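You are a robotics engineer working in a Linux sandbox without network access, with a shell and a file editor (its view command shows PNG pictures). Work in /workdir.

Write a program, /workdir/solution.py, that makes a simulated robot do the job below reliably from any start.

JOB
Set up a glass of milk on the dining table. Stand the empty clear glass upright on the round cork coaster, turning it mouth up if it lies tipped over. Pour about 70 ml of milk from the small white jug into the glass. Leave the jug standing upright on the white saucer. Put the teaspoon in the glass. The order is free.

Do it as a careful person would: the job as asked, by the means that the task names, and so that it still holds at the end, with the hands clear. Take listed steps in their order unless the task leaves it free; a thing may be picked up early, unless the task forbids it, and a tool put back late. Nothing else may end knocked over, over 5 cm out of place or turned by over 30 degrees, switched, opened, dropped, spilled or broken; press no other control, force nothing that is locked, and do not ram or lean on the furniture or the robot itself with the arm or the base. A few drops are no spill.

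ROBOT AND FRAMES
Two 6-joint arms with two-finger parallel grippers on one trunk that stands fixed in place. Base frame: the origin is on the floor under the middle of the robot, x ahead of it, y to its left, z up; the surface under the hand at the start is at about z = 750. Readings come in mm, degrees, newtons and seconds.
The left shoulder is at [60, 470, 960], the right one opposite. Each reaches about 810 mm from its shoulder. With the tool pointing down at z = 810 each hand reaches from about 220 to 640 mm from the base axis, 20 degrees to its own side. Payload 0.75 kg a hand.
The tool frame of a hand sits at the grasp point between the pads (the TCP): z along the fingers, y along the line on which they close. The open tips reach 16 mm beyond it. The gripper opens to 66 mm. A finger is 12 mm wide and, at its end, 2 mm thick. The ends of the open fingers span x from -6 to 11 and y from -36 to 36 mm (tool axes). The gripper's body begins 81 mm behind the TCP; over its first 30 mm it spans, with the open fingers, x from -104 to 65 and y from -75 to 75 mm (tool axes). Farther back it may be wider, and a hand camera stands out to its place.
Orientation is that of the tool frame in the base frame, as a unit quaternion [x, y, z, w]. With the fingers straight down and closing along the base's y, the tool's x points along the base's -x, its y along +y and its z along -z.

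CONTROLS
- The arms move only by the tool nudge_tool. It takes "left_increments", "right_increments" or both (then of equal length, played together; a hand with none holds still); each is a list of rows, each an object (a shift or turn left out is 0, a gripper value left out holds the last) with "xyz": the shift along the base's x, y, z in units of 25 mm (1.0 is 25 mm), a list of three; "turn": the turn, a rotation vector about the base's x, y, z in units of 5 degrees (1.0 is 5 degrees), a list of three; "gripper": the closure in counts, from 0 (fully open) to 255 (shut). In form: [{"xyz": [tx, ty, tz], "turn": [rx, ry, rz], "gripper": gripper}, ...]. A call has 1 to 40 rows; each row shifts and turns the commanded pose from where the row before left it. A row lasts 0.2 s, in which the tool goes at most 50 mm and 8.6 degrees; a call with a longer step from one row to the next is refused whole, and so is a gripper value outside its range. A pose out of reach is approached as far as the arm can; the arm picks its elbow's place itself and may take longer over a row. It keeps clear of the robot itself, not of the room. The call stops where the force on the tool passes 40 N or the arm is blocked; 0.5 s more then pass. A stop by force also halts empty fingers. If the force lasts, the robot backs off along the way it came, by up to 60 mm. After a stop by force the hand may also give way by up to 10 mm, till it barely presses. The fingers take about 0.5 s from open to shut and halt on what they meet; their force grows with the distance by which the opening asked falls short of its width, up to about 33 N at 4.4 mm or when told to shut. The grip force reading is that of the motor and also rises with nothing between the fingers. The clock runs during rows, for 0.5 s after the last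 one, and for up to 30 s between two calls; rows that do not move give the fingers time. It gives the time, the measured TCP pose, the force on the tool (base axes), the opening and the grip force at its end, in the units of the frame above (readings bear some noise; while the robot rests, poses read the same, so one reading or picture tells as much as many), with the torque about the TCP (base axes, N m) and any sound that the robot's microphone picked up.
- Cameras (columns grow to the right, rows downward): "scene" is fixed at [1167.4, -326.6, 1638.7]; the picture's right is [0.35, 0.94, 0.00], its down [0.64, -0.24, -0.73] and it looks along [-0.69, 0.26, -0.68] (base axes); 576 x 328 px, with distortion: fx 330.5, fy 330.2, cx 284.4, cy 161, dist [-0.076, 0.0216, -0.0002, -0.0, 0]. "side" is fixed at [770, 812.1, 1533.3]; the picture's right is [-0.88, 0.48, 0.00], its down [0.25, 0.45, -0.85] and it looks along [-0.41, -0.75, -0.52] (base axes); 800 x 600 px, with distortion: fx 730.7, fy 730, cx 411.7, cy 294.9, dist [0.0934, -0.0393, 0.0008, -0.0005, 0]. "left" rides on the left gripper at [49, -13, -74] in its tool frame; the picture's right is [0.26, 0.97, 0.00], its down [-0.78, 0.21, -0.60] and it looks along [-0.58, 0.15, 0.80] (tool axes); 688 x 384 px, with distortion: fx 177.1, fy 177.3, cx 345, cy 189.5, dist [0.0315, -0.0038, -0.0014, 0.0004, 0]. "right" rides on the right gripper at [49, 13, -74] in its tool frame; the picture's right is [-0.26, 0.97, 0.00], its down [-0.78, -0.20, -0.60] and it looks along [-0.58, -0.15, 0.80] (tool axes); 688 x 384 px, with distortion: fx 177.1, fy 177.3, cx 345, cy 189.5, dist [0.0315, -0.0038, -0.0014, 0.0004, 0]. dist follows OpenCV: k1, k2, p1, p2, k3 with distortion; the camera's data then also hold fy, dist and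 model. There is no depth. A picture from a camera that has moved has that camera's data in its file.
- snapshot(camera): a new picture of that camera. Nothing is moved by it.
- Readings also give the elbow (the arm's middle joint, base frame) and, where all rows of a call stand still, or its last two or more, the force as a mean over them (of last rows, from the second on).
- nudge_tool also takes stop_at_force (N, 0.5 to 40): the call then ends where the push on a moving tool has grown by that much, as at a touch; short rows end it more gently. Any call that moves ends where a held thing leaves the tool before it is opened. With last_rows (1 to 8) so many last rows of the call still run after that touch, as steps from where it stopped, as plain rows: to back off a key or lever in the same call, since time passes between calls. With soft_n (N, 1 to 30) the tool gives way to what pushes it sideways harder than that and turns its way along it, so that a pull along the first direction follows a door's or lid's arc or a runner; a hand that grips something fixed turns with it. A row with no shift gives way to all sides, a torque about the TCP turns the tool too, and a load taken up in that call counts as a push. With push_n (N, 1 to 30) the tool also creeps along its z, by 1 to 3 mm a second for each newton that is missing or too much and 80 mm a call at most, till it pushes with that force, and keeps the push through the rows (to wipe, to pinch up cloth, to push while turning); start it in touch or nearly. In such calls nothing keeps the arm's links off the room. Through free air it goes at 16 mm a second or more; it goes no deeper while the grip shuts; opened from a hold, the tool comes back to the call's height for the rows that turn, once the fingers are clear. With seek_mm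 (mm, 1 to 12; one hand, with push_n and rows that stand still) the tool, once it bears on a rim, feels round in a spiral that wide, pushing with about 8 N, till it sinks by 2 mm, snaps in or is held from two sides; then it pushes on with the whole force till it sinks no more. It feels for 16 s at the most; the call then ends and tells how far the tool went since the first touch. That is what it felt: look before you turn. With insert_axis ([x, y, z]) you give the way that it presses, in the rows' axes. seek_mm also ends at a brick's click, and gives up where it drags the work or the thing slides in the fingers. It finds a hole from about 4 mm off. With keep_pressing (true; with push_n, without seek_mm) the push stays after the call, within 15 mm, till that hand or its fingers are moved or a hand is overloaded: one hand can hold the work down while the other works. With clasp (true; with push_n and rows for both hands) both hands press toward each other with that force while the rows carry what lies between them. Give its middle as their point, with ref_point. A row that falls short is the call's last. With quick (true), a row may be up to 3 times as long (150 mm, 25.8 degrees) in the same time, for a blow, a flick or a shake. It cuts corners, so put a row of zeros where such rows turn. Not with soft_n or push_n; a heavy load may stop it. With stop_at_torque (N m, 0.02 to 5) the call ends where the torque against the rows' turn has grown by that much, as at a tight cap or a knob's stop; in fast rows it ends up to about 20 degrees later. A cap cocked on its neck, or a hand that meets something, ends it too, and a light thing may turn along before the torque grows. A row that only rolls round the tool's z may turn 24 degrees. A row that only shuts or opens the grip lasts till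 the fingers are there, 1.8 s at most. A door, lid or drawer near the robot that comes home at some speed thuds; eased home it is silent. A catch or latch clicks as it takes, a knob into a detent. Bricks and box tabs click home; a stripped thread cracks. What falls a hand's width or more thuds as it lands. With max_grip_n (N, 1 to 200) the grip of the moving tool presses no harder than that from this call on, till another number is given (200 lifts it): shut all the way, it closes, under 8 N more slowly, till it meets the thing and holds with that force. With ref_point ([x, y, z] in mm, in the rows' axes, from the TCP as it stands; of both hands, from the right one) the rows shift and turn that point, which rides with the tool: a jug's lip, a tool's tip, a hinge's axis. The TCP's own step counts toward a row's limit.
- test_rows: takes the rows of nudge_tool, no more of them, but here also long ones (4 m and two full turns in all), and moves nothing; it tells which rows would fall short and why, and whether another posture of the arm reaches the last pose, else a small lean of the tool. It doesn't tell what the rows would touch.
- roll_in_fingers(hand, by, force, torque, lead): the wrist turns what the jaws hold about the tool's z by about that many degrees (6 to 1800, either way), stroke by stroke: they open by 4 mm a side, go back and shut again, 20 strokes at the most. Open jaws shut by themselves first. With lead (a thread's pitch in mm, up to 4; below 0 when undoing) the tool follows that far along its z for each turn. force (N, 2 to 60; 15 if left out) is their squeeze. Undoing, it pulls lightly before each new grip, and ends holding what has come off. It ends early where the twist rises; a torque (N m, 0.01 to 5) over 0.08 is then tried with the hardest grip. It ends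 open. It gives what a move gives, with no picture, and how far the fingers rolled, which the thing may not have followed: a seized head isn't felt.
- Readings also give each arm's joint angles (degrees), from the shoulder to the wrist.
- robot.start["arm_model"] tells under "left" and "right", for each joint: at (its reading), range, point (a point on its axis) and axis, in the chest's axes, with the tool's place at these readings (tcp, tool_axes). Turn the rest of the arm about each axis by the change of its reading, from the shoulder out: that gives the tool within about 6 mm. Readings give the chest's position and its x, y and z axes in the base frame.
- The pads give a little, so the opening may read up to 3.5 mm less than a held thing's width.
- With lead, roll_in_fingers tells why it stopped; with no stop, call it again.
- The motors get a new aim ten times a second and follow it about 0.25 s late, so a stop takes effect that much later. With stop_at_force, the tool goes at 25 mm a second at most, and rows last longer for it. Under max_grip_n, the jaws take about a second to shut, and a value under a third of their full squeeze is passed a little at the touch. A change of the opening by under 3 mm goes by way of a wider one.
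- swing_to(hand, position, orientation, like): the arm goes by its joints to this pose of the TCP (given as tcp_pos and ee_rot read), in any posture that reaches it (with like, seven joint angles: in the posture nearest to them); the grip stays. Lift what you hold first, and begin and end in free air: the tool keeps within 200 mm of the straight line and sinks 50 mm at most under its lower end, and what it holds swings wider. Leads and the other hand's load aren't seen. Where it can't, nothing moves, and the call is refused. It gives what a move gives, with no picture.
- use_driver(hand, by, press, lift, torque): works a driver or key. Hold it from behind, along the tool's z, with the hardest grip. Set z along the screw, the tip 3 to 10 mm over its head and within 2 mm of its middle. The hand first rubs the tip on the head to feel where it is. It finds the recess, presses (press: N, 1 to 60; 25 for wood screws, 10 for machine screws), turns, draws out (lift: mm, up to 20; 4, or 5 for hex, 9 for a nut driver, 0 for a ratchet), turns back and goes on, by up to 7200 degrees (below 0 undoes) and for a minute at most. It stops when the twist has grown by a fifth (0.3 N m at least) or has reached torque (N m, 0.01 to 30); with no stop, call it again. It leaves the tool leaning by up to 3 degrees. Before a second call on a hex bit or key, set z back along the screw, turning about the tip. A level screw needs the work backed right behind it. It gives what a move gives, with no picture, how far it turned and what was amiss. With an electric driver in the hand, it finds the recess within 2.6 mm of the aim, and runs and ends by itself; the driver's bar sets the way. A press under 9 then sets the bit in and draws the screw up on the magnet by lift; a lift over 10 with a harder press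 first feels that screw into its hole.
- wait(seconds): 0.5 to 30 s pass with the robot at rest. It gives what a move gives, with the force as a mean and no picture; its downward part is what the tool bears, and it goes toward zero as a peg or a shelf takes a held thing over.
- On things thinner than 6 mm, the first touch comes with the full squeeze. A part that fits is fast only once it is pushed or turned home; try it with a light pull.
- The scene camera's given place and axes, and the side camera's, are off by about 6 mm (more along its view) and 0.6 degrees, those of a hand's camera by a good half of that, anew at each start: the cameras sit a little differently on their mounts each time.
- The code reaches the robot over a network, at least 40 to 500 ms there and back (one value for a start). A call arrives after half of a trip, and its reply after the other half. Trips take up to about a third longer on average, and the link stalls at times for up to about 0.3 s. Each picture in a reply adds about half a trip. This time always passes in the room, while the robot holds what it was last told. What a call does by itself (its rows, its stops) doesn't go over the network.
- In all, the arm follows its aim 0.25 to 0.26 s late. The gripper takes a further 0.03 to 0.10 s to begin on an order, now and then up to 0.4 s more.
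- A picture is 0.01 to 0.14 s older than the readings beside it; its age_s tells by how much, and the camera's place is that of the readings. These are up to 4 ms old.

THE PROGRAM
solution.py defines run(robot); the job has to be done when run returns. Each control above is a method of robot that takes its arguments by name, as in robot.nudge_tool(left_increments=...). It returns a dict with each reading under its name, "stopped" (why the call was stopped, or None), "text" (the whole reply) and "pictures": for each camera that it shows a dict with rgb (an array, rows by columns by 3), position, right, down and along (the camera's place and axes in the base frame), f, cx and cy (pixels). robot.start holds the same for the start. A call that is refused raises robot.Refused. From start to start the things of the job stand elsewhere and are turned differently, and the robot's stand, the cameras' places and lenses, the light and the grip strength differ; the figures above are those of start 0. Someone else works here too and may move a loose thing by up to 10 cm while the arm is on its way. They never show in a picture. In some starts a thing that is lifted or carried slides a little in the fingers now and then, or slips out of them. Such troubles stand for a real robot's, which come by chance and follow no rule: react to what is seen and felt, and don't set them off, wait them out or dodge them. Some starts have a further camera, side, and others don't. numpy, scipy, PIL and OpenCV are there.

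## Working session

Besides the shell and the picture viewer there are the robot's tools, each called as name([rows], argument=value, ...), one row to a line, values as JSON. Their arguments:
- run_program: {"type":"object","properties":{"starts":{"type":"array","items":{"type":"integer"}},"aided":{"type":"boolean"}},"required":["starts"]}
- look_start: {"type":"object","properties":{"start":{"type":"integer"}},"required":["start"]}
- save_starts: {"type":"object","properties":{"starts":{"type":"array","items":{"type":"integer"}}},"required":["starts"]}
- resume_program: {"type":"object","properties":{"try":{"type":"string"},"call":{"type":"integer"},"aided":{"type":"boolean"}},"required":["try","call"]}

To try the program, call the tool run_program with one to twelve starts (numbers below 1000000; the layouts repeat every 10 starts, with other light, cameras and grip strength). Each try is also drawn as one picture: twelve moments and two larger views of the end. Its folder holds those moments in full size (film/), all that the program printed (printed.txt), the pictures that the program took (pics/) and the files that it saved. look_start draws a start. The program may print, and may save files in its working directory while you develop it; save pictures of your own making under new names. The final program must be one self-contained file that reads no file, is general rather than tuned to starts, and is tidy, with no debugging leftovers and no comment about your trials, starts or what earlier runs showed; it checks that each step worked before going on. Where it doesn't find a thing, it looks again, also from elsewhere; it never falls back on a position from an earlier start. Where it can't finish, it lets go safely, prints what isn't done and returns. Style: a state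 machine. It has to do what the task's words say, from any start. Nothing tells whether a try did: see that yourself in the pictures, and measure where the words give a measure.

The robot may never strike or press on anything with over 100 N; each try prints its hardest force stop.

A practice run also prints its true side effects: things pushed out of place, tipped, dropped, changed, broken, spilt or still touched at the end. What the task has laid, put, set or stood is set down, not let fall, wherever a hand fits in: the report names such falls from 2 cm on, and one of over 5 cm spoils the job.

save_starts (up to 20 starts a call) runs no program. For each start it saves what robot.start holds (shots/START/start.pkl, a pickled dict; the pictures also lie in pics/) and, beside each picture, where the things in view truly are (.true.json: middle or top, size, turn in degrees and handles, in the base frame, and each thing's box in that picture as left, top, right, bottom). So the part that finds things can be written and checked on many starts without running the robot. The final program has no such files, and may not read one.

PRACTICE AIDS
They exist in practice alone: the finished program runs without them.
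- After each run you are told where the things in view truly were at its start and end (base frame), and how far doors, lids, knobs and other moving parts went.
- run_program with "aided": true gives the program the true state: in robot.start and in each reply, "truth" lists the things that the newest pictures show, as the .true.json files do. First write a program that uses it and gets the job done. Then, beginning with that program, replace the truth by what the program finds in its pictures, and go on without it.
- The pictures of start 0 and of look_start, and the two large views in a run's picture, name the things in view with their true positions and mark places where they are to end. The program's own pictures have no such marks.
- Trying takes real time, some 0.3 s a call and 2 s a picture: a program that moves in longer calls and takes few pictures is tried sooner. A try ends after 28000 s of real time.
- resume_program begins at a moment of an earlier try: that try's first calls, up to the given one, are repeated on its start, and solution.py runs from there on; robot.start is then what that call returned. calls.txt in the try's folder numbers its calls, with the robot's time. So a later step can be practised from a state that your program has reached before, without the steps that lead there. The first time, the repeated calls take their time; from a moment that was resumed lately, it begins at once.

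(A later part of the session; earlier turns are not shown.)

```bash
cd /workdir; ls; ls src dev runs; wc -l src/*; cat src/a_base.py src/b_arm.py src/c_shapes.py
```

```text
dev
mk.sh
mont.py
pics
runs
shots
solution.py
src
src_v1
start0
viz
dev:
ba.pkl
ba.py
e1.py
e2.py
e3.py
e4.py
e5.py
e6.py
e7.py
em.py
eng.py
fing.py
hx.py
lib0.py
look.py
off.py
plot.py
t1.py
t10.py
t11.py
t12.py
t2.pkl
t2.py
t3.py
t4.py
t5.py
t6.py
t7.py
t8.py
t9.py
vis0.py

runs:
002_start1
003_start1
004_start1
005_start1
005_start24
005_start36
006_start6
007_start6
008_start6
009_start16
009_start6
010_start40
010_start41
010_start42
010_start43
010_start44
010_start45
010_start46
010_start47
010_start48
010_start49

src:
a_base.py
b_arm.py
c_shapes.py
d_view.py
e_things.py
f_belief.py
g_search.py
h_scene.py
i_plan.py
j_job.py
  130 src/a_base.py
  123 src/b_arm.py
   72 src/c_shapes.py
  165 src/d_view.py
  166 src/e_things.py
  190 src/f_belief.py
   79 src/g_search.py
  129 src/h_scene.py
  221 src/i_plan.py
  111 src/j_job.py
 1386 total
import contextlib
import itertools
from collections import namedtuple

import cv2
import numpy as np
from scipy import ndimage
from scipy.optimize import least_squares
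from scipy.spatial import ConvexHull
from scipy.spatial.transform import Rotation

UP = np.array([0.0, 0.0, 1.0])
TABLE = 750.0
TABLE_LOW, TABLE_HIGH = np.array([195.0, -590.0]), np.array([850.0, 590.0])


class Setback(Exception):
    """A step did not turn out as planned."""


# ---------------------------------------------------------------- geometry

def unit(v):
    v = np.asarray(v, float)
    return v / np.maximum(np.linalg.norm(v, axis=-1, keepdims=True), 1e-9)


def wrap(degrees):
    return (degrees + 180.0) % 360.0 - 180.0


def heading(v):
    return np.degrees(np.arctan2(v[1], v[0]))


def towards(degrees):
    return np.array([np.cos(np.radians(degrees)), np.sin(np.radians(degrees)), 0.0])


def apart(a, b):
    """Level distance between two points."""
    return float(np.hypot(a[0] - b[0], a[1] - b[1]))


def turn(vector):
    """Rotation matrix of a rotation vector in degrees."""
    return cv2.Rodrigues(np.radians(np.asarray(vector, float)))[0]


def turn_vector(matrix):
    return Rotation.from_matrix(matrix).as_rotvec(degrees=True)


def rot_x(degrees):
    return turn([degrees, 0.0, 0.0])


def rot_y(degrees):
    return turn([0.0, degrees, 0.0])


def rot_z(degrees):
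    return turn([0.0, 0.0, degrees])


def pointing(yaw, lean=0.0, roll=0.0):
    """Tool orientation whose z leans from straight down towards the heading yaw."""
    return rot_z(yaw) @ rot_y(180.0 - lean) @ rot_z(roll)


class Pose:
    """A rigid placement: position p in mm and rotation matrix R."""

    def __init__(self, p=(0.0, 0.0, 0.0), R=None):
        self.p = np.array(p, float)
        self.R = np.eye(3) if R is None else R

    def __matmul__(self, other):
        return Pose(self.p + self.R @ other.p, self.R @ other.R)

    def __call__(self, points):
        return np.asarray(points, float) @ self.R.T + self.p

    def inverse(self):
        return Pose(-self.R.T @ self.p, self.R.T)

    def shifted(self, shift):
        return Pose(self.p + shift, self.R)

    def turned(self, vector, about=None):
        about = self.p if about is None else about
        R = turn(vector)
        return Pose(about + R @ (self.p - about), R @ self.R)

    def nudged(self, twist):
        """The pose after a shift and a turn about its own origin, six numbers in all."""
        return Pose(self.p + twist[:3], turn(twist[3:]) @ self.R)

    def twist_to(self, other):
        return np.r_[other.p - self.p, turn_vector(other.R @ self.R.T)]

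    def gap(self, other):
        """Distance in mm and angle in degrees to another pose."""
        twist = self.twist_to(other)
        return np.linalg.norm(twist[:3]), np.linalg.norm(twist[3:])

    def line_to(self, other, step=20.0, angle=5.0):
        """Evenly spaced poses up to and including the other one."""
        length, sweep = self.gap(other)
        count = int(np.ceil(max(length / step, sweep / angle, 1.0)))
        twist = self.twist_to(other)
        return [self.nudged(twist * k / count) for k in range(1, count + 1)]

    @property
    def yaw(self):
        return heading(self.R[:, 0])

    @property
    def tilt(self):
        return np.degrees(np.arccos(np.clip(self.R[2, 2], -1.0, 1.0)))


def ring(radius, z, count=36):
    angle = np.linspace(0.0, 2 * np.pi, count, endpoint=False)
    return np.c_[radius * np.cos(angle), radius * np.sin(angle), np.full(count, float(z))]


def loft(sections):
    """The convex pieces between successive sections of a shape."""
    return [np.vstack(pair) for pair in zip(sections, sections[1:])]


# ---------------------------------------------------------------- arms

UPPER_ARM = np.array([60.0, 0.0, 300.0])
FOREARM, HAND_LENGTH = 300.0, 200.0
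JOINT_LOW = np.array([-168.0, -98.0, 36.0, -166.0, 14.0, -166.0])     # friction swamps the force of a straighter arm
JOINT_HIGH = np.array([168.0, 66.0, 168.0, 166.0, 121.0, 166.0])
FULL_OPENING = 66.0


class Arm:
    """One arm in terms of its readings: kinematics, and moves that allow for the play of its joints."""

    def __init__(self, robot, side):
        self.robot, self.side = robot, side
        self.sign = 1.0 if side == 'right' else -1.0
        self.shoulder = np.array([60.0, -470.0 * self.sign, 960.0])
        self.take(robot.start)
        self.aim, self.command, self.wanted = self.reading, self.q, self.q
        self.way, self.bias = np.zeros(6), np.zeros(6)

    def take(self, reply):
        """Keeps this arm's readings from a reply."""
        name = self.side + '_'
        self.reading = Pose(reply[name + 'tcp_pos'], Rotation.from_quat(reply[name + 'ee_rot']).as_matrix())
        self.width = reply[name + 'gripper_width']
        self.squeeze = reply[name + 'grasp_force']
        s = self.sign
        angles = np.delete(reply[name + 'joint angles'], 2) * [s, 1, 1, s, 1, s]
        fine = self.joints(self.reading)
        self.q = fine if np.abs(fine - angles).max() < 2.0 else angles

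    def chain(self, q):
        """Elbow, wrist, the six joint axes and the tool pose at these joint angles."""
        waist = rot_z(q[0])
        elbow = self.shoulder + waist @ rot_y(q[1]) @ UPPER_ARM
        forearm = waist @ rot_y(q[1] + q[2])
        wrist = elbow + FOREARM * forearm[:, 2]
        rolled = forearm @ rot_z(q[3])
        R = rolled @ rot_y(q[4]) @ rot_z(q[5])
        axes = np.array([UP, waist[:, 1], waist[:, 1], forearm[:, 2], rolled[:, 1], R[:, 2]])
        return elbow, wrist, axes, Pose(wrist + HAND_LENGTH * R[:, 2], R)

    def forward(self, q):
        return self.chain(q)[3]

    def joints(self, pose):
        """Joint angles for a tool pose, whether or not they are within reach."""
        w = pose.p - HAND_LENGTH * pose.R[:, 2] - self.shoulder
        upper, span = np.linalg.norm(UPPER_ARM), np.linalg.norm(w)
        kink = np.degrees(np.arctan2(UPPER_ARM[0], UPPER_ARM[2]))
        slope = np.degrees(np.arctan2(np.hypot(w[0], w[1]), w[2]))
        bend = (span ** 2 + np.array([1, -1]) * (upper ** 2 - FOREARM ** 2)) / (2 * span * np.array([upper, FOREARM]))
        rise, drop = np.degrees(np.arccos(np.clip(bend, -1.0, 1.0)))
        M = (rot_z(heading(w)) @ rot_y(slope + drop)).T @ pose.R
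        wrist = np.arctan2(M[1, 2], M[0, 2]), np.arccos(np.clip(M[2, 2], -1.0, 1.0)), np.arctan2(M[2, 1], -M[2, 0])
        return np.r_[heading(w), slope - rise - kink, rise + drop + kink, np.degrees(wrist)]

    @staticmethod
    def slack(q):
        """Degrees left to the nearest limit of a joint; below zero beyond one."""
        return min((q - JOINT_LOW).min(), (JOINT_HIGH - q).min())

    def play(self, q):
        """How far each joint's command has to swing before the joint reverses."""
        elbow, wrist, _, tool = self.chain(q)
        lever = apart(0.2 * elbow + 0.45 * wrist + 0.35 * tool.p, self.shoulder)
        return np.array([0.28, 0.55 + 0.0034 * lever, 0.72, 0.28, 0.4, 0.28])

    def run(self, path, grip=None, **options):
        """Sends the joints through a list of wanted readings, leading each one by its friction."""
        rows, before = [], self.q
        for q in path:
            step = q - self.wanted
            self.way = np.where(np.abs(step) > 0.03, np.sign(step), self.way)
            self.wanted = q
            self.command = q + self.bias + self.way * self.play(q) / 2
            for pose in self.aim.line_to(self.forward(self.command), 45.0, 8.0):
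                twist = self.aim.twist_to(pose)
                rows.append({'xyz': (twist[:3] / 25).tolist(), 'turn': (twist[3:] / 5).tolist()})
                self.aim = pose
        self.send(rows, grip, **options)
        self.learn(before)

    def learn(self, before):
        """Splits the lead of the command over the reading into friction and sag."""
        lead, half = self.command - self.q, self.play(self.q) / 2
        driven = np.abs(self.wanted - before) > 0.05
        bias = np.where(driven, lead - self.way * half, np.clip(self.bias, lead - half, lead + half))
        self.bias = np.clip(bias, -5.0, 5.0)

    def send(self, rows, grip=None, **options):
        if grip is not None:
            closure = int(round(np.clip(255 * (1 - grip / FULL_OPENING), 0, 255)))
            rows = [dict(row, gripper=closure) for row in rows]
        for first in range(0, len(rows), 40):
            try:
                reply = self.robot.nudge_tool(**{self.side + '_increments': rows[first:first + 40]}, **options)
            except self.robot.Refused as refusal:
                raise Setback(f'the {self.side} arm refused a move: {refusal}')
            self.take(reply)
            if reply['stopped']:
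                self.aim, self.command, self.wanted = self.reading, self.q, self.q
                self.way = np.zeros(6)
                raise Setback(f'the {self.side} arm was stopped: {reply["stopped"]}')

    def settle(self, within=1.0, tries=5):
        """Corrects the command until the reading is the wanted one; returns what is left, in mm."""
        goal = self.wanted
        for attempt in range(tries + 1):
            length, angle = self.reading.gap(self.forward(goal))
            miss = max(length, 1.2 * angle)
            if miss < within or attempt == tries:
                return miss
            if miss > 45.0:
                raise Setback(f'the {self.side} arm is held back')
            worth = np.abs(goal - self.q) > within * np.array([0.05, 0.06, 0.07, 0.2, 0.15, 0.3])
            self.wanted = np.where(worth, self.q, goal)
            self.run([goal])

    def grip(self, opening, **options):
        self.send([{'xyz': [0, 0, 0]}] * 3, opening, **options)


# ---------------------------------------------------------------- shapes, each in its own frame with z up

JUG_HEIGHTS = np.array([0, 5.9, 13.9, 21.8, 29.7, 37.7, 47.6, 57.5, 67.4, 75.3, 83.2, 91.2, 99.1])
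JUG_RADII = np.array([27.3, 30.1, 32.9, 35.5, 37.4, 37.8, 36.5, 34.2, 31.7, 30.2, 29.9, 30.7, 31.4])
JUG_LIP = np.array([-39.5, 0.0, 99.1])
GLASS_HEIGHT, GLASS_RIM, GLASS_FOOT, GLASS_FLOOR, GLASS_WALL = 92.0, 38.6, 34.1, 8.0, 2.5
COASTER_RADIUS, COASTER_TOP = 49.2, 6.0
SAUCER_RADIUS, SAUCER_RIM, SAUCER_WELL = 75.3, 18.3, 6.0
SPOON_HANDLE = np.array([[-70, 3.0, 2.8], [-66, 4.6, 3.2], [-50, 4.3, 3.6], [-20, 3.2, 8.6], [10, 2.0, 13.8],
                         [29, 3.2, 13.0]])     # place along the spoon, half the width, height
SPOON_TIP = np.array([69.2, 0.0, 9.7])


def jug_parts():
    """The jug, with its handle along x and its spout opposite."""
    angle = np.r_[np.arange(-180, -60, 12), np.arange(-60, 60, 6), np.arange(60, 180, 12)]
    body = []
    for z, radius in zip(JUG_HEIGHTS, JUG_RADII):
        r = radius + 8.1 * max(0.0, (z - 75.2) / 23.9) ** 0.84 * np.exp(-(angle / 19.0) ** 2)
        body.append(np.c_[-r * np.cos(np.radians(angle)), r * np.sin(np.radians(angle)), np.full(len(r), z)])
    sweep = np.radians([122, 95, 70, 45, 20, -5, -30, -55, -80, -108])
    reach = np.array([27.8, 26.8, 28.0, 29.1, 28.9, 27.3, 25.0, 25.8, 30.0, 36.5])
    spine = np.c_[44 + reach * np.cos(sweep), 0 * sweep, 60 + reach * np.sin(sweep)]
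    across = np.cross(unit(np.gradient(spine, axis=0)), [0, 1, 0])
    oval = ring(1.0, 0.0, 12)
    oval = np.sign(oval) * np.abs(oval) ** 0.7
    handle = [p + 4.0 * oval[:, :1] * n + 6.7 * oval[:, 1:2] * [0, 1, 0] for p, n in zip(spine, across)]
    return loft(body) + loft(handle)


def spoon_parts():
    """The teaspoon as it lies, with its bowl towards x."""
    edge = ring(1.0, 0.0, 20) * [22.9, 14.5, 0]
    bowl = np.vstack([edge + [46.3, 0, 9.7], 0.6 * edge + [46.3, 0, 2.6]])
    return [bowl] + loft([np.array([[x, y, h] for y in (-w, w) for h in (z - 2, z)]) for x, w, z in SPOON_HANDLE])


def tin_parts():
    """The tea tin, a square box with round corners."""
    corner = ring(15.0, 0.0, 16) @ rot_z(11.25).T
    return loft([corner + np.sign(corner) * (half - 15.0) + z * UP for half, z in ((38.5, 0), (37.5, 116))])


def hand_balls():
    """Balls (x, y, z, radius) that cover a hand from its rail to its wrist, in the tool's frame."""
    rail = [[x, y, -88, 17] for x in (-21, 9) for y in (-63, -38, -13, 13, 38, 63)]
    housing = [[x, y, -115, 24] for x in (-90, -62) for y in (-12, 12)]
    cameras = [[52, y, -80, 17] for y in (-12, 12)] + [[38, 0, -100, 20]]
    return np.array(rail + housing + cameras + [[-8, 0, -120, 40], [0, 0, -160, 34], [0, 0, -200, 42]], float)


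HAND_BALLS = hand_balls()
FINGER_BALLS = np.array([[3, 2, 12, 5], [3, 3, 3, 7], [3, 5, -9, 10], [8, 8, -26, 11], [-4, 8, -26, 11],
                         [16, 14, -52, 17], [-10, 14, -52, 17]], float)
FINGER_PARTS = [
    np.array([[x, y, z] for z, xs, ys in ((17.5, (-2, 11), (-1, 2.5)), (-55, (-25, 25.5), (4, 29)))
              for x in xs for y in ys]),
    np.array([[x, y, z] for x, z in ((14, -30), (26, -46), (32, -52), (33.5, -59), (29, -68), (20, -95),
                                     (-28, -95), (-25, -55)) for y in (3, 27)])]
FINGER_TIP = np.array([3.0, 0.0, 16.0])
FINGER_PLANES = [ConvexHull(part).equations for part in FINGER_PARTS]
FINGER_EDGES = np.vstack([np.linspace([10.0, 1.4, 13.7], [19.3, 18.3, -30.0], 14),
                          np.linspace([-1.7, 0.3, 11.6], [-22.0, 5.4, -50.0], 14),
                          np.linspace([7.0, 0.0, 15.7], [1.9, 0.0, 15.1], 5)])


def both_fingers(points, width):
    """Points of one finger, placed for this opening and mirrored onto the other."""
    points = points + [0.0, width / 2, 0.0]
    return np.vstack([points, points * [1, -1, 1]])
```

```bash
cd /workdir; cat src/d_view.py src/e_things.py
```

```text
# ---------------------------------------------------------------- pictures

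def camera_pose(picture):
    u, _, v = np.linalg.svd(np.array([picture['right'], picture['down'], picture['along']], float).T)
    return Pose(picture['position'], u @ v)


class View:
    """One picture: its lens, its colour channels, and what hides parts of the room in it."""

    def __init__(self, picture, hand):
        self.hand, self.tool, self.width = hand, hand.pose, hand.width
        self.rgb, self.unblocked = np.asarray(picture['rgb']), None
        self.focal = np.array([picture['f'], picture.get('fy', picture['f'])])
        self.centre = np.array([picture['cx'], picture['cy']])
        self.dist = np.asarray(picture.get('dist', np.zeros(5)), float)
        rgb = self.rgb.astype(np.float32)
        self.channels = {'white': rgb.min(axis=2), 'red': rgb[..., 0], 'warm': rgb[..., 0] - 0.6 * rgb[..., 2],
                         'plain': 100 * (rgb[..., 2] + 6) / (np.maximum(rgb[..., 0], rgb[..., 2]) + 6)}

    @property
    def pose(self):
        return self.tool @ self.hand.mount

    def pixels(self, local):
        """Where points given in the camera's frame fall in the picture."""
        depth = np.maximum(local[..., 2], 1e-3)
        x, y = np.clip(local[..., 0] / depth, -2.6, 2.6), np.clip(local[..., 1] / depth, -2.0, 2.0)
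        k1, k2, p1, p2, k3 = self.dist
        r2 = np.minimum(x * x + y * y, 6.0)
        gain = 1 + r2 * (k1 + r2 * (k2 + r2 * k3))
        bent = [x * gain + 2 * p1 * x * y + p2 * (r2 + 2 * x * x), y * gain + p1 * (r2 + 2 * y * y) + 2 * p2 * x * y]
        return np.stack(bent, axis=-1) * self.focal + self.centre

    def project(self, points):
        return self.pixels(self.pose.inverse()(points))

    def rays(self, pixels):
        """The directions of pixels in the camera's frame."""
        matrix = np.array([[self.focal[0], 0, self.centre[0]], [0, self.focal[1], self.centre[1]], [0, 0, 1]])
        flat = cv2.undistortPoints(np.asarray(pixels, float).reshape(-1, 1, 2), matrix, self.dist)[:, 0]
        return np.c_[flat, np.ones(len(flat))]

    def shows(self, local):
        """Which points of the camera's frame are in the picture and not behind the camera's own fingers."""
        pixels = self.pixels(local)
        limit = np.array(self.rgb.shape[1::-1]) - 4
        seen = (local[:, 2] > 15) & (pixels > 3).all(axis=1) & (pixels < limit).all(axis=1)
        seen[seen] = ~behind_fingers(self.hand.mount, local[seen], self.width)
        return seen

    def mask(self, things):
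        """Sets the channel 'free' to those pixels that show neither the fingers nor any of these things."""
        if self.unblocked is None:
            rows, columns = np.mgrid[2:self.rgb.shape[0]:4, 2:self.rgb.shape[1]:4]
            rays = self.rays(np.stack([columns, rows], axis=-1))
            clear = ~behind_fingers(self.hand.mount, 300 * rays, self.width).reshape(rows.shape)
            self.unblocked = cv2.resize(clear.astype(np.uint8), self.rgb.shape[1::-1], interpolation=cv2.INTER_NEAREST)
        free = self.unblocked.copy()
        for thing in things:
            for part in map(self.pose.inverse() @ thing.pose, thing.parts):
                if part[:, 2].min() > 10:
                    cv2.fillConvexPoly(free, cv2.convexHull(self.pixels(part).astype(np.int32)), 0)
        self.channels['free'] = cv2.erode(free, np.ones((7, 7)), borderValue=0).astype(np.float32)

    def sample(self, channel, pixels):
        grid = pixels.astype(np.float32)
        values = cv2.remap(self.channels[channel], grid[..., 0], grid[..., 1], cv2.INTER_CUBIC,
                           borderMode=cv2.BORDER_REPLICATE)
        return np.maximum(values, 0.0)

    def silhouette(self, parts, relative, spacing=2.5):
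        """Points on the outline of a shape made of convex parts, with their outward normals in the picture."""
        points, normals, places, borders = [np.zeros((0, 3))], [np.zeros((0, 2))], [np.zeros((0, 2))], []
        for number, part in enumerate(parts):
            local = relative(part)
            if local[:, 2].min() < 10:
                continue
            pixels = self.pixels(local)
            corner = cv2.convexHull(pixels.astype(np.float32), returnPoints=False)[:, 0]
            if len(corner) < 3:
                continue
            after = np.roll(corner, -1)
            side = pixels[after] - pixels[corner]
            length = np.linalg.norm(side, axis=1) + 1e-9
            normal = np.c_[side[:, 1], -side[:, 0]] / length[:, None]
            run = np.r_[0, np.cumsum(length)]
            along = np.arange(spacing * (number * 0.618 % 1), min(run[-1], 3000), spacing)
            k = np.searchsorted(run, along, 'right') - 1
            share = (along - run[k]) / length[k]
            a, b = corner[k], after[k]
            in_depth = share * local[a, 2] / (share * local[a, 2] + (1 - share) * local[b, 2])
            points.append(part[a] + in_depth[:, None] * (part[b] - part[a]))
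            normals.append(normal[k])
            places.append(pixels[a] + share[:, None] * side[k])
            borders.append((normal, (normal * pixels[corner]).sum(axis=1)))
        points, normals, places = map(np.vstack, (points, normals, places))
        outer = np.ones(len(points), bool)
        for normal, offset in borders:
            outer[outer] = ((places + 0.6 * normals)[outer] @ normal.T - offset).max(axis=1) > 0
        return points[outer], normals[outer]

    def edges(self, channel, pixels, normals, reach):
        """Offset along each normal to the best edge that is bright inside, and its contrast.

        The channel 'line' stands for a thin dark line in place of an edge."""
        steps = np.arange(-reach - 2, reach + 2.01, 0.5)
        probes = pixels[:, None] + steps[:, None] * normals[:, None]
        if channel == 'line':
            profile = np.stack([self.sample('white', probes), self.sample('warm', probes)])
            answer = 2.5 * ndimage.gaussian_filter1d(profile, 2.0, order=2, mode='nearest')
        else:
            profile = self.sample(channel, probes)[None]
            answer = -ndimage.gaussian_filter1d(profile, 1.3, order=1, mode='nearest')
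        level = ndimage.uniform_filter1d(profile, 9, mode='nearest') + 15
        merit = (answer / level ** 0.5).max(axis=0) * np.exp(-0.5 * (steps / (1.2 * reach)) ** 2)
        k, row = np.argmax(merit[:, 4:-4], axis=1) + 4, np.arange(len(pixels))
        layer = np.argmax((answer / level ** 0.5)[:, row, k], axis=0)
        answer, level = answer[layer, row], level[layer, row]
        for _ in range(2):
            climb = 1 * (answer[row, k + 1] > answer[row, k]) - 1 * (answer[row, k - 1] > answer[row, k])
            k = np.clip(k + climb, 1, len(steps) - 2)
        a, b, c = answer[row, k - 1], answer[row, k], answer[row, k + 1]
        peak = np.clip(0.5 * (a - c) / np.minimum(a - 2 * b + c, -1e-6), -1, 1)
        return steps[k] + 0.5 * peak, b / level[row, k]


def behind_planes(origin, points, planes):
    """Which of the lines from origin to the points cross a convex body."""
    start = planes[:, :3] @ origin + planes[:, 3]
    rate = (points - origin) @ planes[:, :3].T
    cut = -start / np.where(np.abs(rate) < 1e-9, 1e-9, rate)
    return np.where(rate < 0, cut, 0).max(axis=1) < np.where(rate >= 0, cut, 1).min(axis=1)


def behind_fingers(mount, local, width):
    points, hidden = mount(local), np.zeros(len(local), bool)
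    for mirror, planes in itertools.product(([1, 1, 1], [1, -1, 1]), FINGER_PLANES):
        gap = [0.0, width / 2, 0.0]
        hidden |= behind_planes(mount.p * mirror - gap, points * mirror - gap, planes)
    return hidden


def fit_mount(mount, views):
    """The camera's true place on the hand, from the dark fingers' outline before a bright background."""
    fields = []
    for view in views:
        grey = cv2.resize(view.rgb.astype(np.float32).mean(axis=2), None, fx=3, fy=3, interpolation=cv2.INTER_CUBIC)
        dark = (grey < 0.56 * np.percentile(grey, 75)).astype(np.uint8)
        distance = cv2.distanceTransform(1 - dark, cv2.DIST_L2, 5) - cv2.distanceTransform(dark, cv2.DIST_L2, 5)
        fields.append(cv2.GaussianBlur(distance.astype(float), (0, 0), 1.5) / 3)

    def misfit(twist):
        back, misses = mount.nudged(twist).inverse(), []
        for view, field in zip(views, fields):
            pixels = 3 * view.pixels(back(both_fingers(FINGER_EDGES, view.width))) + 1
            misses.append(ndimage.map_coordinates(field, pixels.T[::-1], order=1, mode='nearest'))
        return np.concatenate(misses + [twist[:3] / 8, 1.5 * twist[3:]])

    twist = np.zeros(6)
    for scale in (10.0, 2.0, 0.5):
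        twist = least_squares(misfit, twist, loss='soft_l1', f_scale=scale).x
    return mount.nudged(twist), np.mean(np.abs(misfit(twist)) < 1.0)


# ---------------------------------------------------------------- things

PINCH_DEPTH = 25.0
Grasp = namedtuple('Grasp', 'tool held opening depth cost')
FACETS = unit([v for v in itertools.product((-2, -1, 0, 1, 2), repeat=3) if np.gcd.reduce(v) == 1])


def cross_matrix(v):
    return np.array([[0, -v[2], v[1]], [v[2], 0, -v[0]], [-v[1], v[0], 0]])


def carried(offset):
    """How a twist about one point reads at another point, offset from it."""
    matrix = np.eye(6)
    matrix[:3, 3:] = -np.radians(cross_matrix(offset))
    return matrix


def wall_pinch(bearing, radius, z, lean, roll):
    """The tool's pose in a vessel's frame with one finger inside the wall and one outside."""
    R = pointing(bearing + 180, lean, roll)
    return Pose(radius * towards(bearing) + z * UP - R @ FINGER_TIP, R)


def wall_grasp(bearing, radius, rim, lean, hang, roll):
    """A pinch that reaches in at one lean; the vessel then hangs from it at another."""
    tool, held = (wall_pinch(bearing, radius, rim - PINCH_DEPTH, angle, roll) for angle in (lean, hang))
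    return Grasp(tool, held.inverse(), 29.0, PINCH_DEPTH, 0.0)


class Thing:
    """An object of known shape. It rests in the room, or rides in the frame of the hand that holds it."""

    size = 6
    name, parts = '', []
    channel, contrast = 'white', 0.06       # where its outline shows, and the least contrast of that
    tone, depth, levels = 'plain', 0.9, ()  # where its body shows, how strongly, and at which heights
    yaws = (0,)                             # the headings that look different
    convincing = 0.5                        # the share of its outline that shows it to be there

    def __init__(self):
        self.place, self.holder, self.base = None, None, None
        self.lost, self.misses = True, 0
        self.corners = np.vstack(self.parts)
        self.planes = np.c_[FACETS, -(self.corners @ FACETS.T).max(axis=0)]
        self.middle = (self.corners.min(axis=0) + self.corners.max(axis=0)) / 2
        surface = np.vstack([np.vstack(np.linspace(*np.split(part, 2), 8)) for part in self.parts])
        self.skin = surface[np.unique(np.round(surface / 12), axis=0, return_index=True)[1]]

    @property
    def pose(self):
        return self.holder.pose @ self.place if self.holder else self.place

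    @property
    def centre(self):
        return self.pose(self.middle)

    def rests(self):
        """The ways in which it may lie on the table at the origin."""
        return [Pose(TABLE * UP, rot_z(yaw)) for yaw in self.yaws]

    def freedom(self, pose, length, angle):
        """A spread over those shifts and turns that are open to it and change its looks."""
        if self.holder:
            return np.array([length] * 3 + [angle] * 3, float)
        return np.array([length, length, 0, 0, 0, angle * (len(self.yaws) > 1 or pose.tilt > 45)], float)

    def links(self):
        """How errors in the estimate of each item move this thing."""
        if not self.holder:
            return [(self, np.eye(6))]
        tool = self.holder.pose
        (hand, matrix), = self.holder.links()
        return [(self, np.kron(np.eye(2), tool.R)), (hand, carried(self.pose.p - tool.p) @ matrix)]

    def correct(self, twist):
        self.place = self.place.nudged(twist)

    def marks(self, view, relative):
        """Sets of points of the thing to look for, each with its normals and the channel that shows it."""
        return [view.silhouette(self.parts, relative) + (self.channel,)]

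    def grasps(self):
        """The ways to take hold of it where it rests."""
        return []

    def hides(self, eye, points):
        inside = self.pose.inverse()
        return behind_planes(inside(eye), inside(points), self.planes)

    def distance(self, points):
        """How far points are from the thing's hull, at the least."""
        return (self.pose.inverse()(points) @ self.planes[:, :3].T + self.planes[:, 3]).max(axis=-1)


class Saucer(Thing):
    name, parts = 'saucer', loft([ring(SAUCER_RADIUS - 1.5, SAUCER_RIM - 2, 48), ring(SAUCER_RADIUS, SAUCER_RIM, 48)])
    tone, depth, levels = 'white', 2.0, (17,)


class Coaster(Thing):
    name, parts = 'coaster', loft([ring(COASTER_RADIUS, 0, 48), ring(COASTER_RADIUS, COASTER_TOP, 48)])
    channel, tone, depth, levels = 'red', 'warm', 1.2, (6,)


class Jug(Thing):
    name, parts = 'jug', jug_parts()
    tone, depth, levels, yaws = 'white', 1.6, (17, 38, 80), range(0, 360, 15)

    def grasps(self):
        return [wall_grasp(side * bearing, 29.0, JUG_LIP[2], 5, 10, roll)._replace(cost=bearing / 40)
                for bearing in (42, 80, 120) for side in (1, -1) for roll in (90, -90)]


class Tin(Thing):
    name, parts = 'tea tin', tin_parts()
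    channel, contrast, levels, yaws = 'plain', 0.04, (17, 80, 110), range(0, 90, 15)
    convincing = 0.25


class Spoon(Thing):
    name, parts = 'teaspoon', spoon_parts()
    levels, yaws = (6,), range(0, 360, 8)
    convincing = 0.4

    def grasps(self):
        """Pinches across the handle with the lower fingertip on the table."""
        found, opening = [], 20.0
        for x, along, across, yaw in itertools.product((-48, -36, -10, 6), (-36, -18, 0, 18, 36),
                                                       (-26, -13, 0, 13, 26), (0, 180)):
            R = turn([across, along, 0]) @ pointing(yaw)
            height = np.interp(x, SPOON_HANDLE[:, 0], SPOON_HANDLE[:, 2])
            tool = Pose([x, 0, height] - R @ FINGER_TIP, R)
            depth = tool(both_fingers(FINGER_PARTS[0], opening))[:, 2].min() / -R[2, 2] + 1.5
            tool = tool.shifted(depth * R[:, 2])
            if depth > 3.0:
                found.append(Grasp(tool, tool.inverse(), opening, depth, abs(along) / 6 + abs(across) / 3))
        return found


class Glass(Thing):
    """The glass shows as a pale veil, and its rim as a dark line."""

    name, parts = 'glass', loft([ring(GLASS_FOOT, 0, 48), ring(GLASS_RIM, GLASS_HEIGHT, 48)])
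    contrast, depth, levels = 0.035, 0.4, (38,)
    convincing = 0.3

    def rests(self):
        lying = rot_y(90 - np.degrees(np.arctan((GLASS_RIM - GLASS_FOOT) / GLASS_HEIGHT)))
        flat = Pose([-GLASS_HEIGHT / 2, 0, TABLE + GLASS_FOOT], lying)
        return super().rests() + [Pose(R=rot_z(yaw)) @ flat for yaw in range(0, 360, 10)]

    def grasps(self):
        radius = GLASS_RIM - 2.2
        if self.pose.tilt > 45:
            return [wall_grasp(heading(self.pose.R[2]), radius, GLASS_HEIGHT, 17, 4, roll) for roll in (90, -90)]
        return [wall_grasp(bearing, radius, GLASS_HEIGHT, 4, 6, roll)
                for bearing in range(0, 360, 30) for roll in (90, -90)]

    def marks(self, view, relative):
        points, normals = view.silhouette(self.parts, relative)
        rim = view.silhouette([ring(GLASS_RIM, GLASS_HEIGHT, 48)], relative)
        below = points[:, 2] < GLASS_HEIGHT - 2
        return [(points[below], normals[below], 'white'), rim + ('line',)]
```

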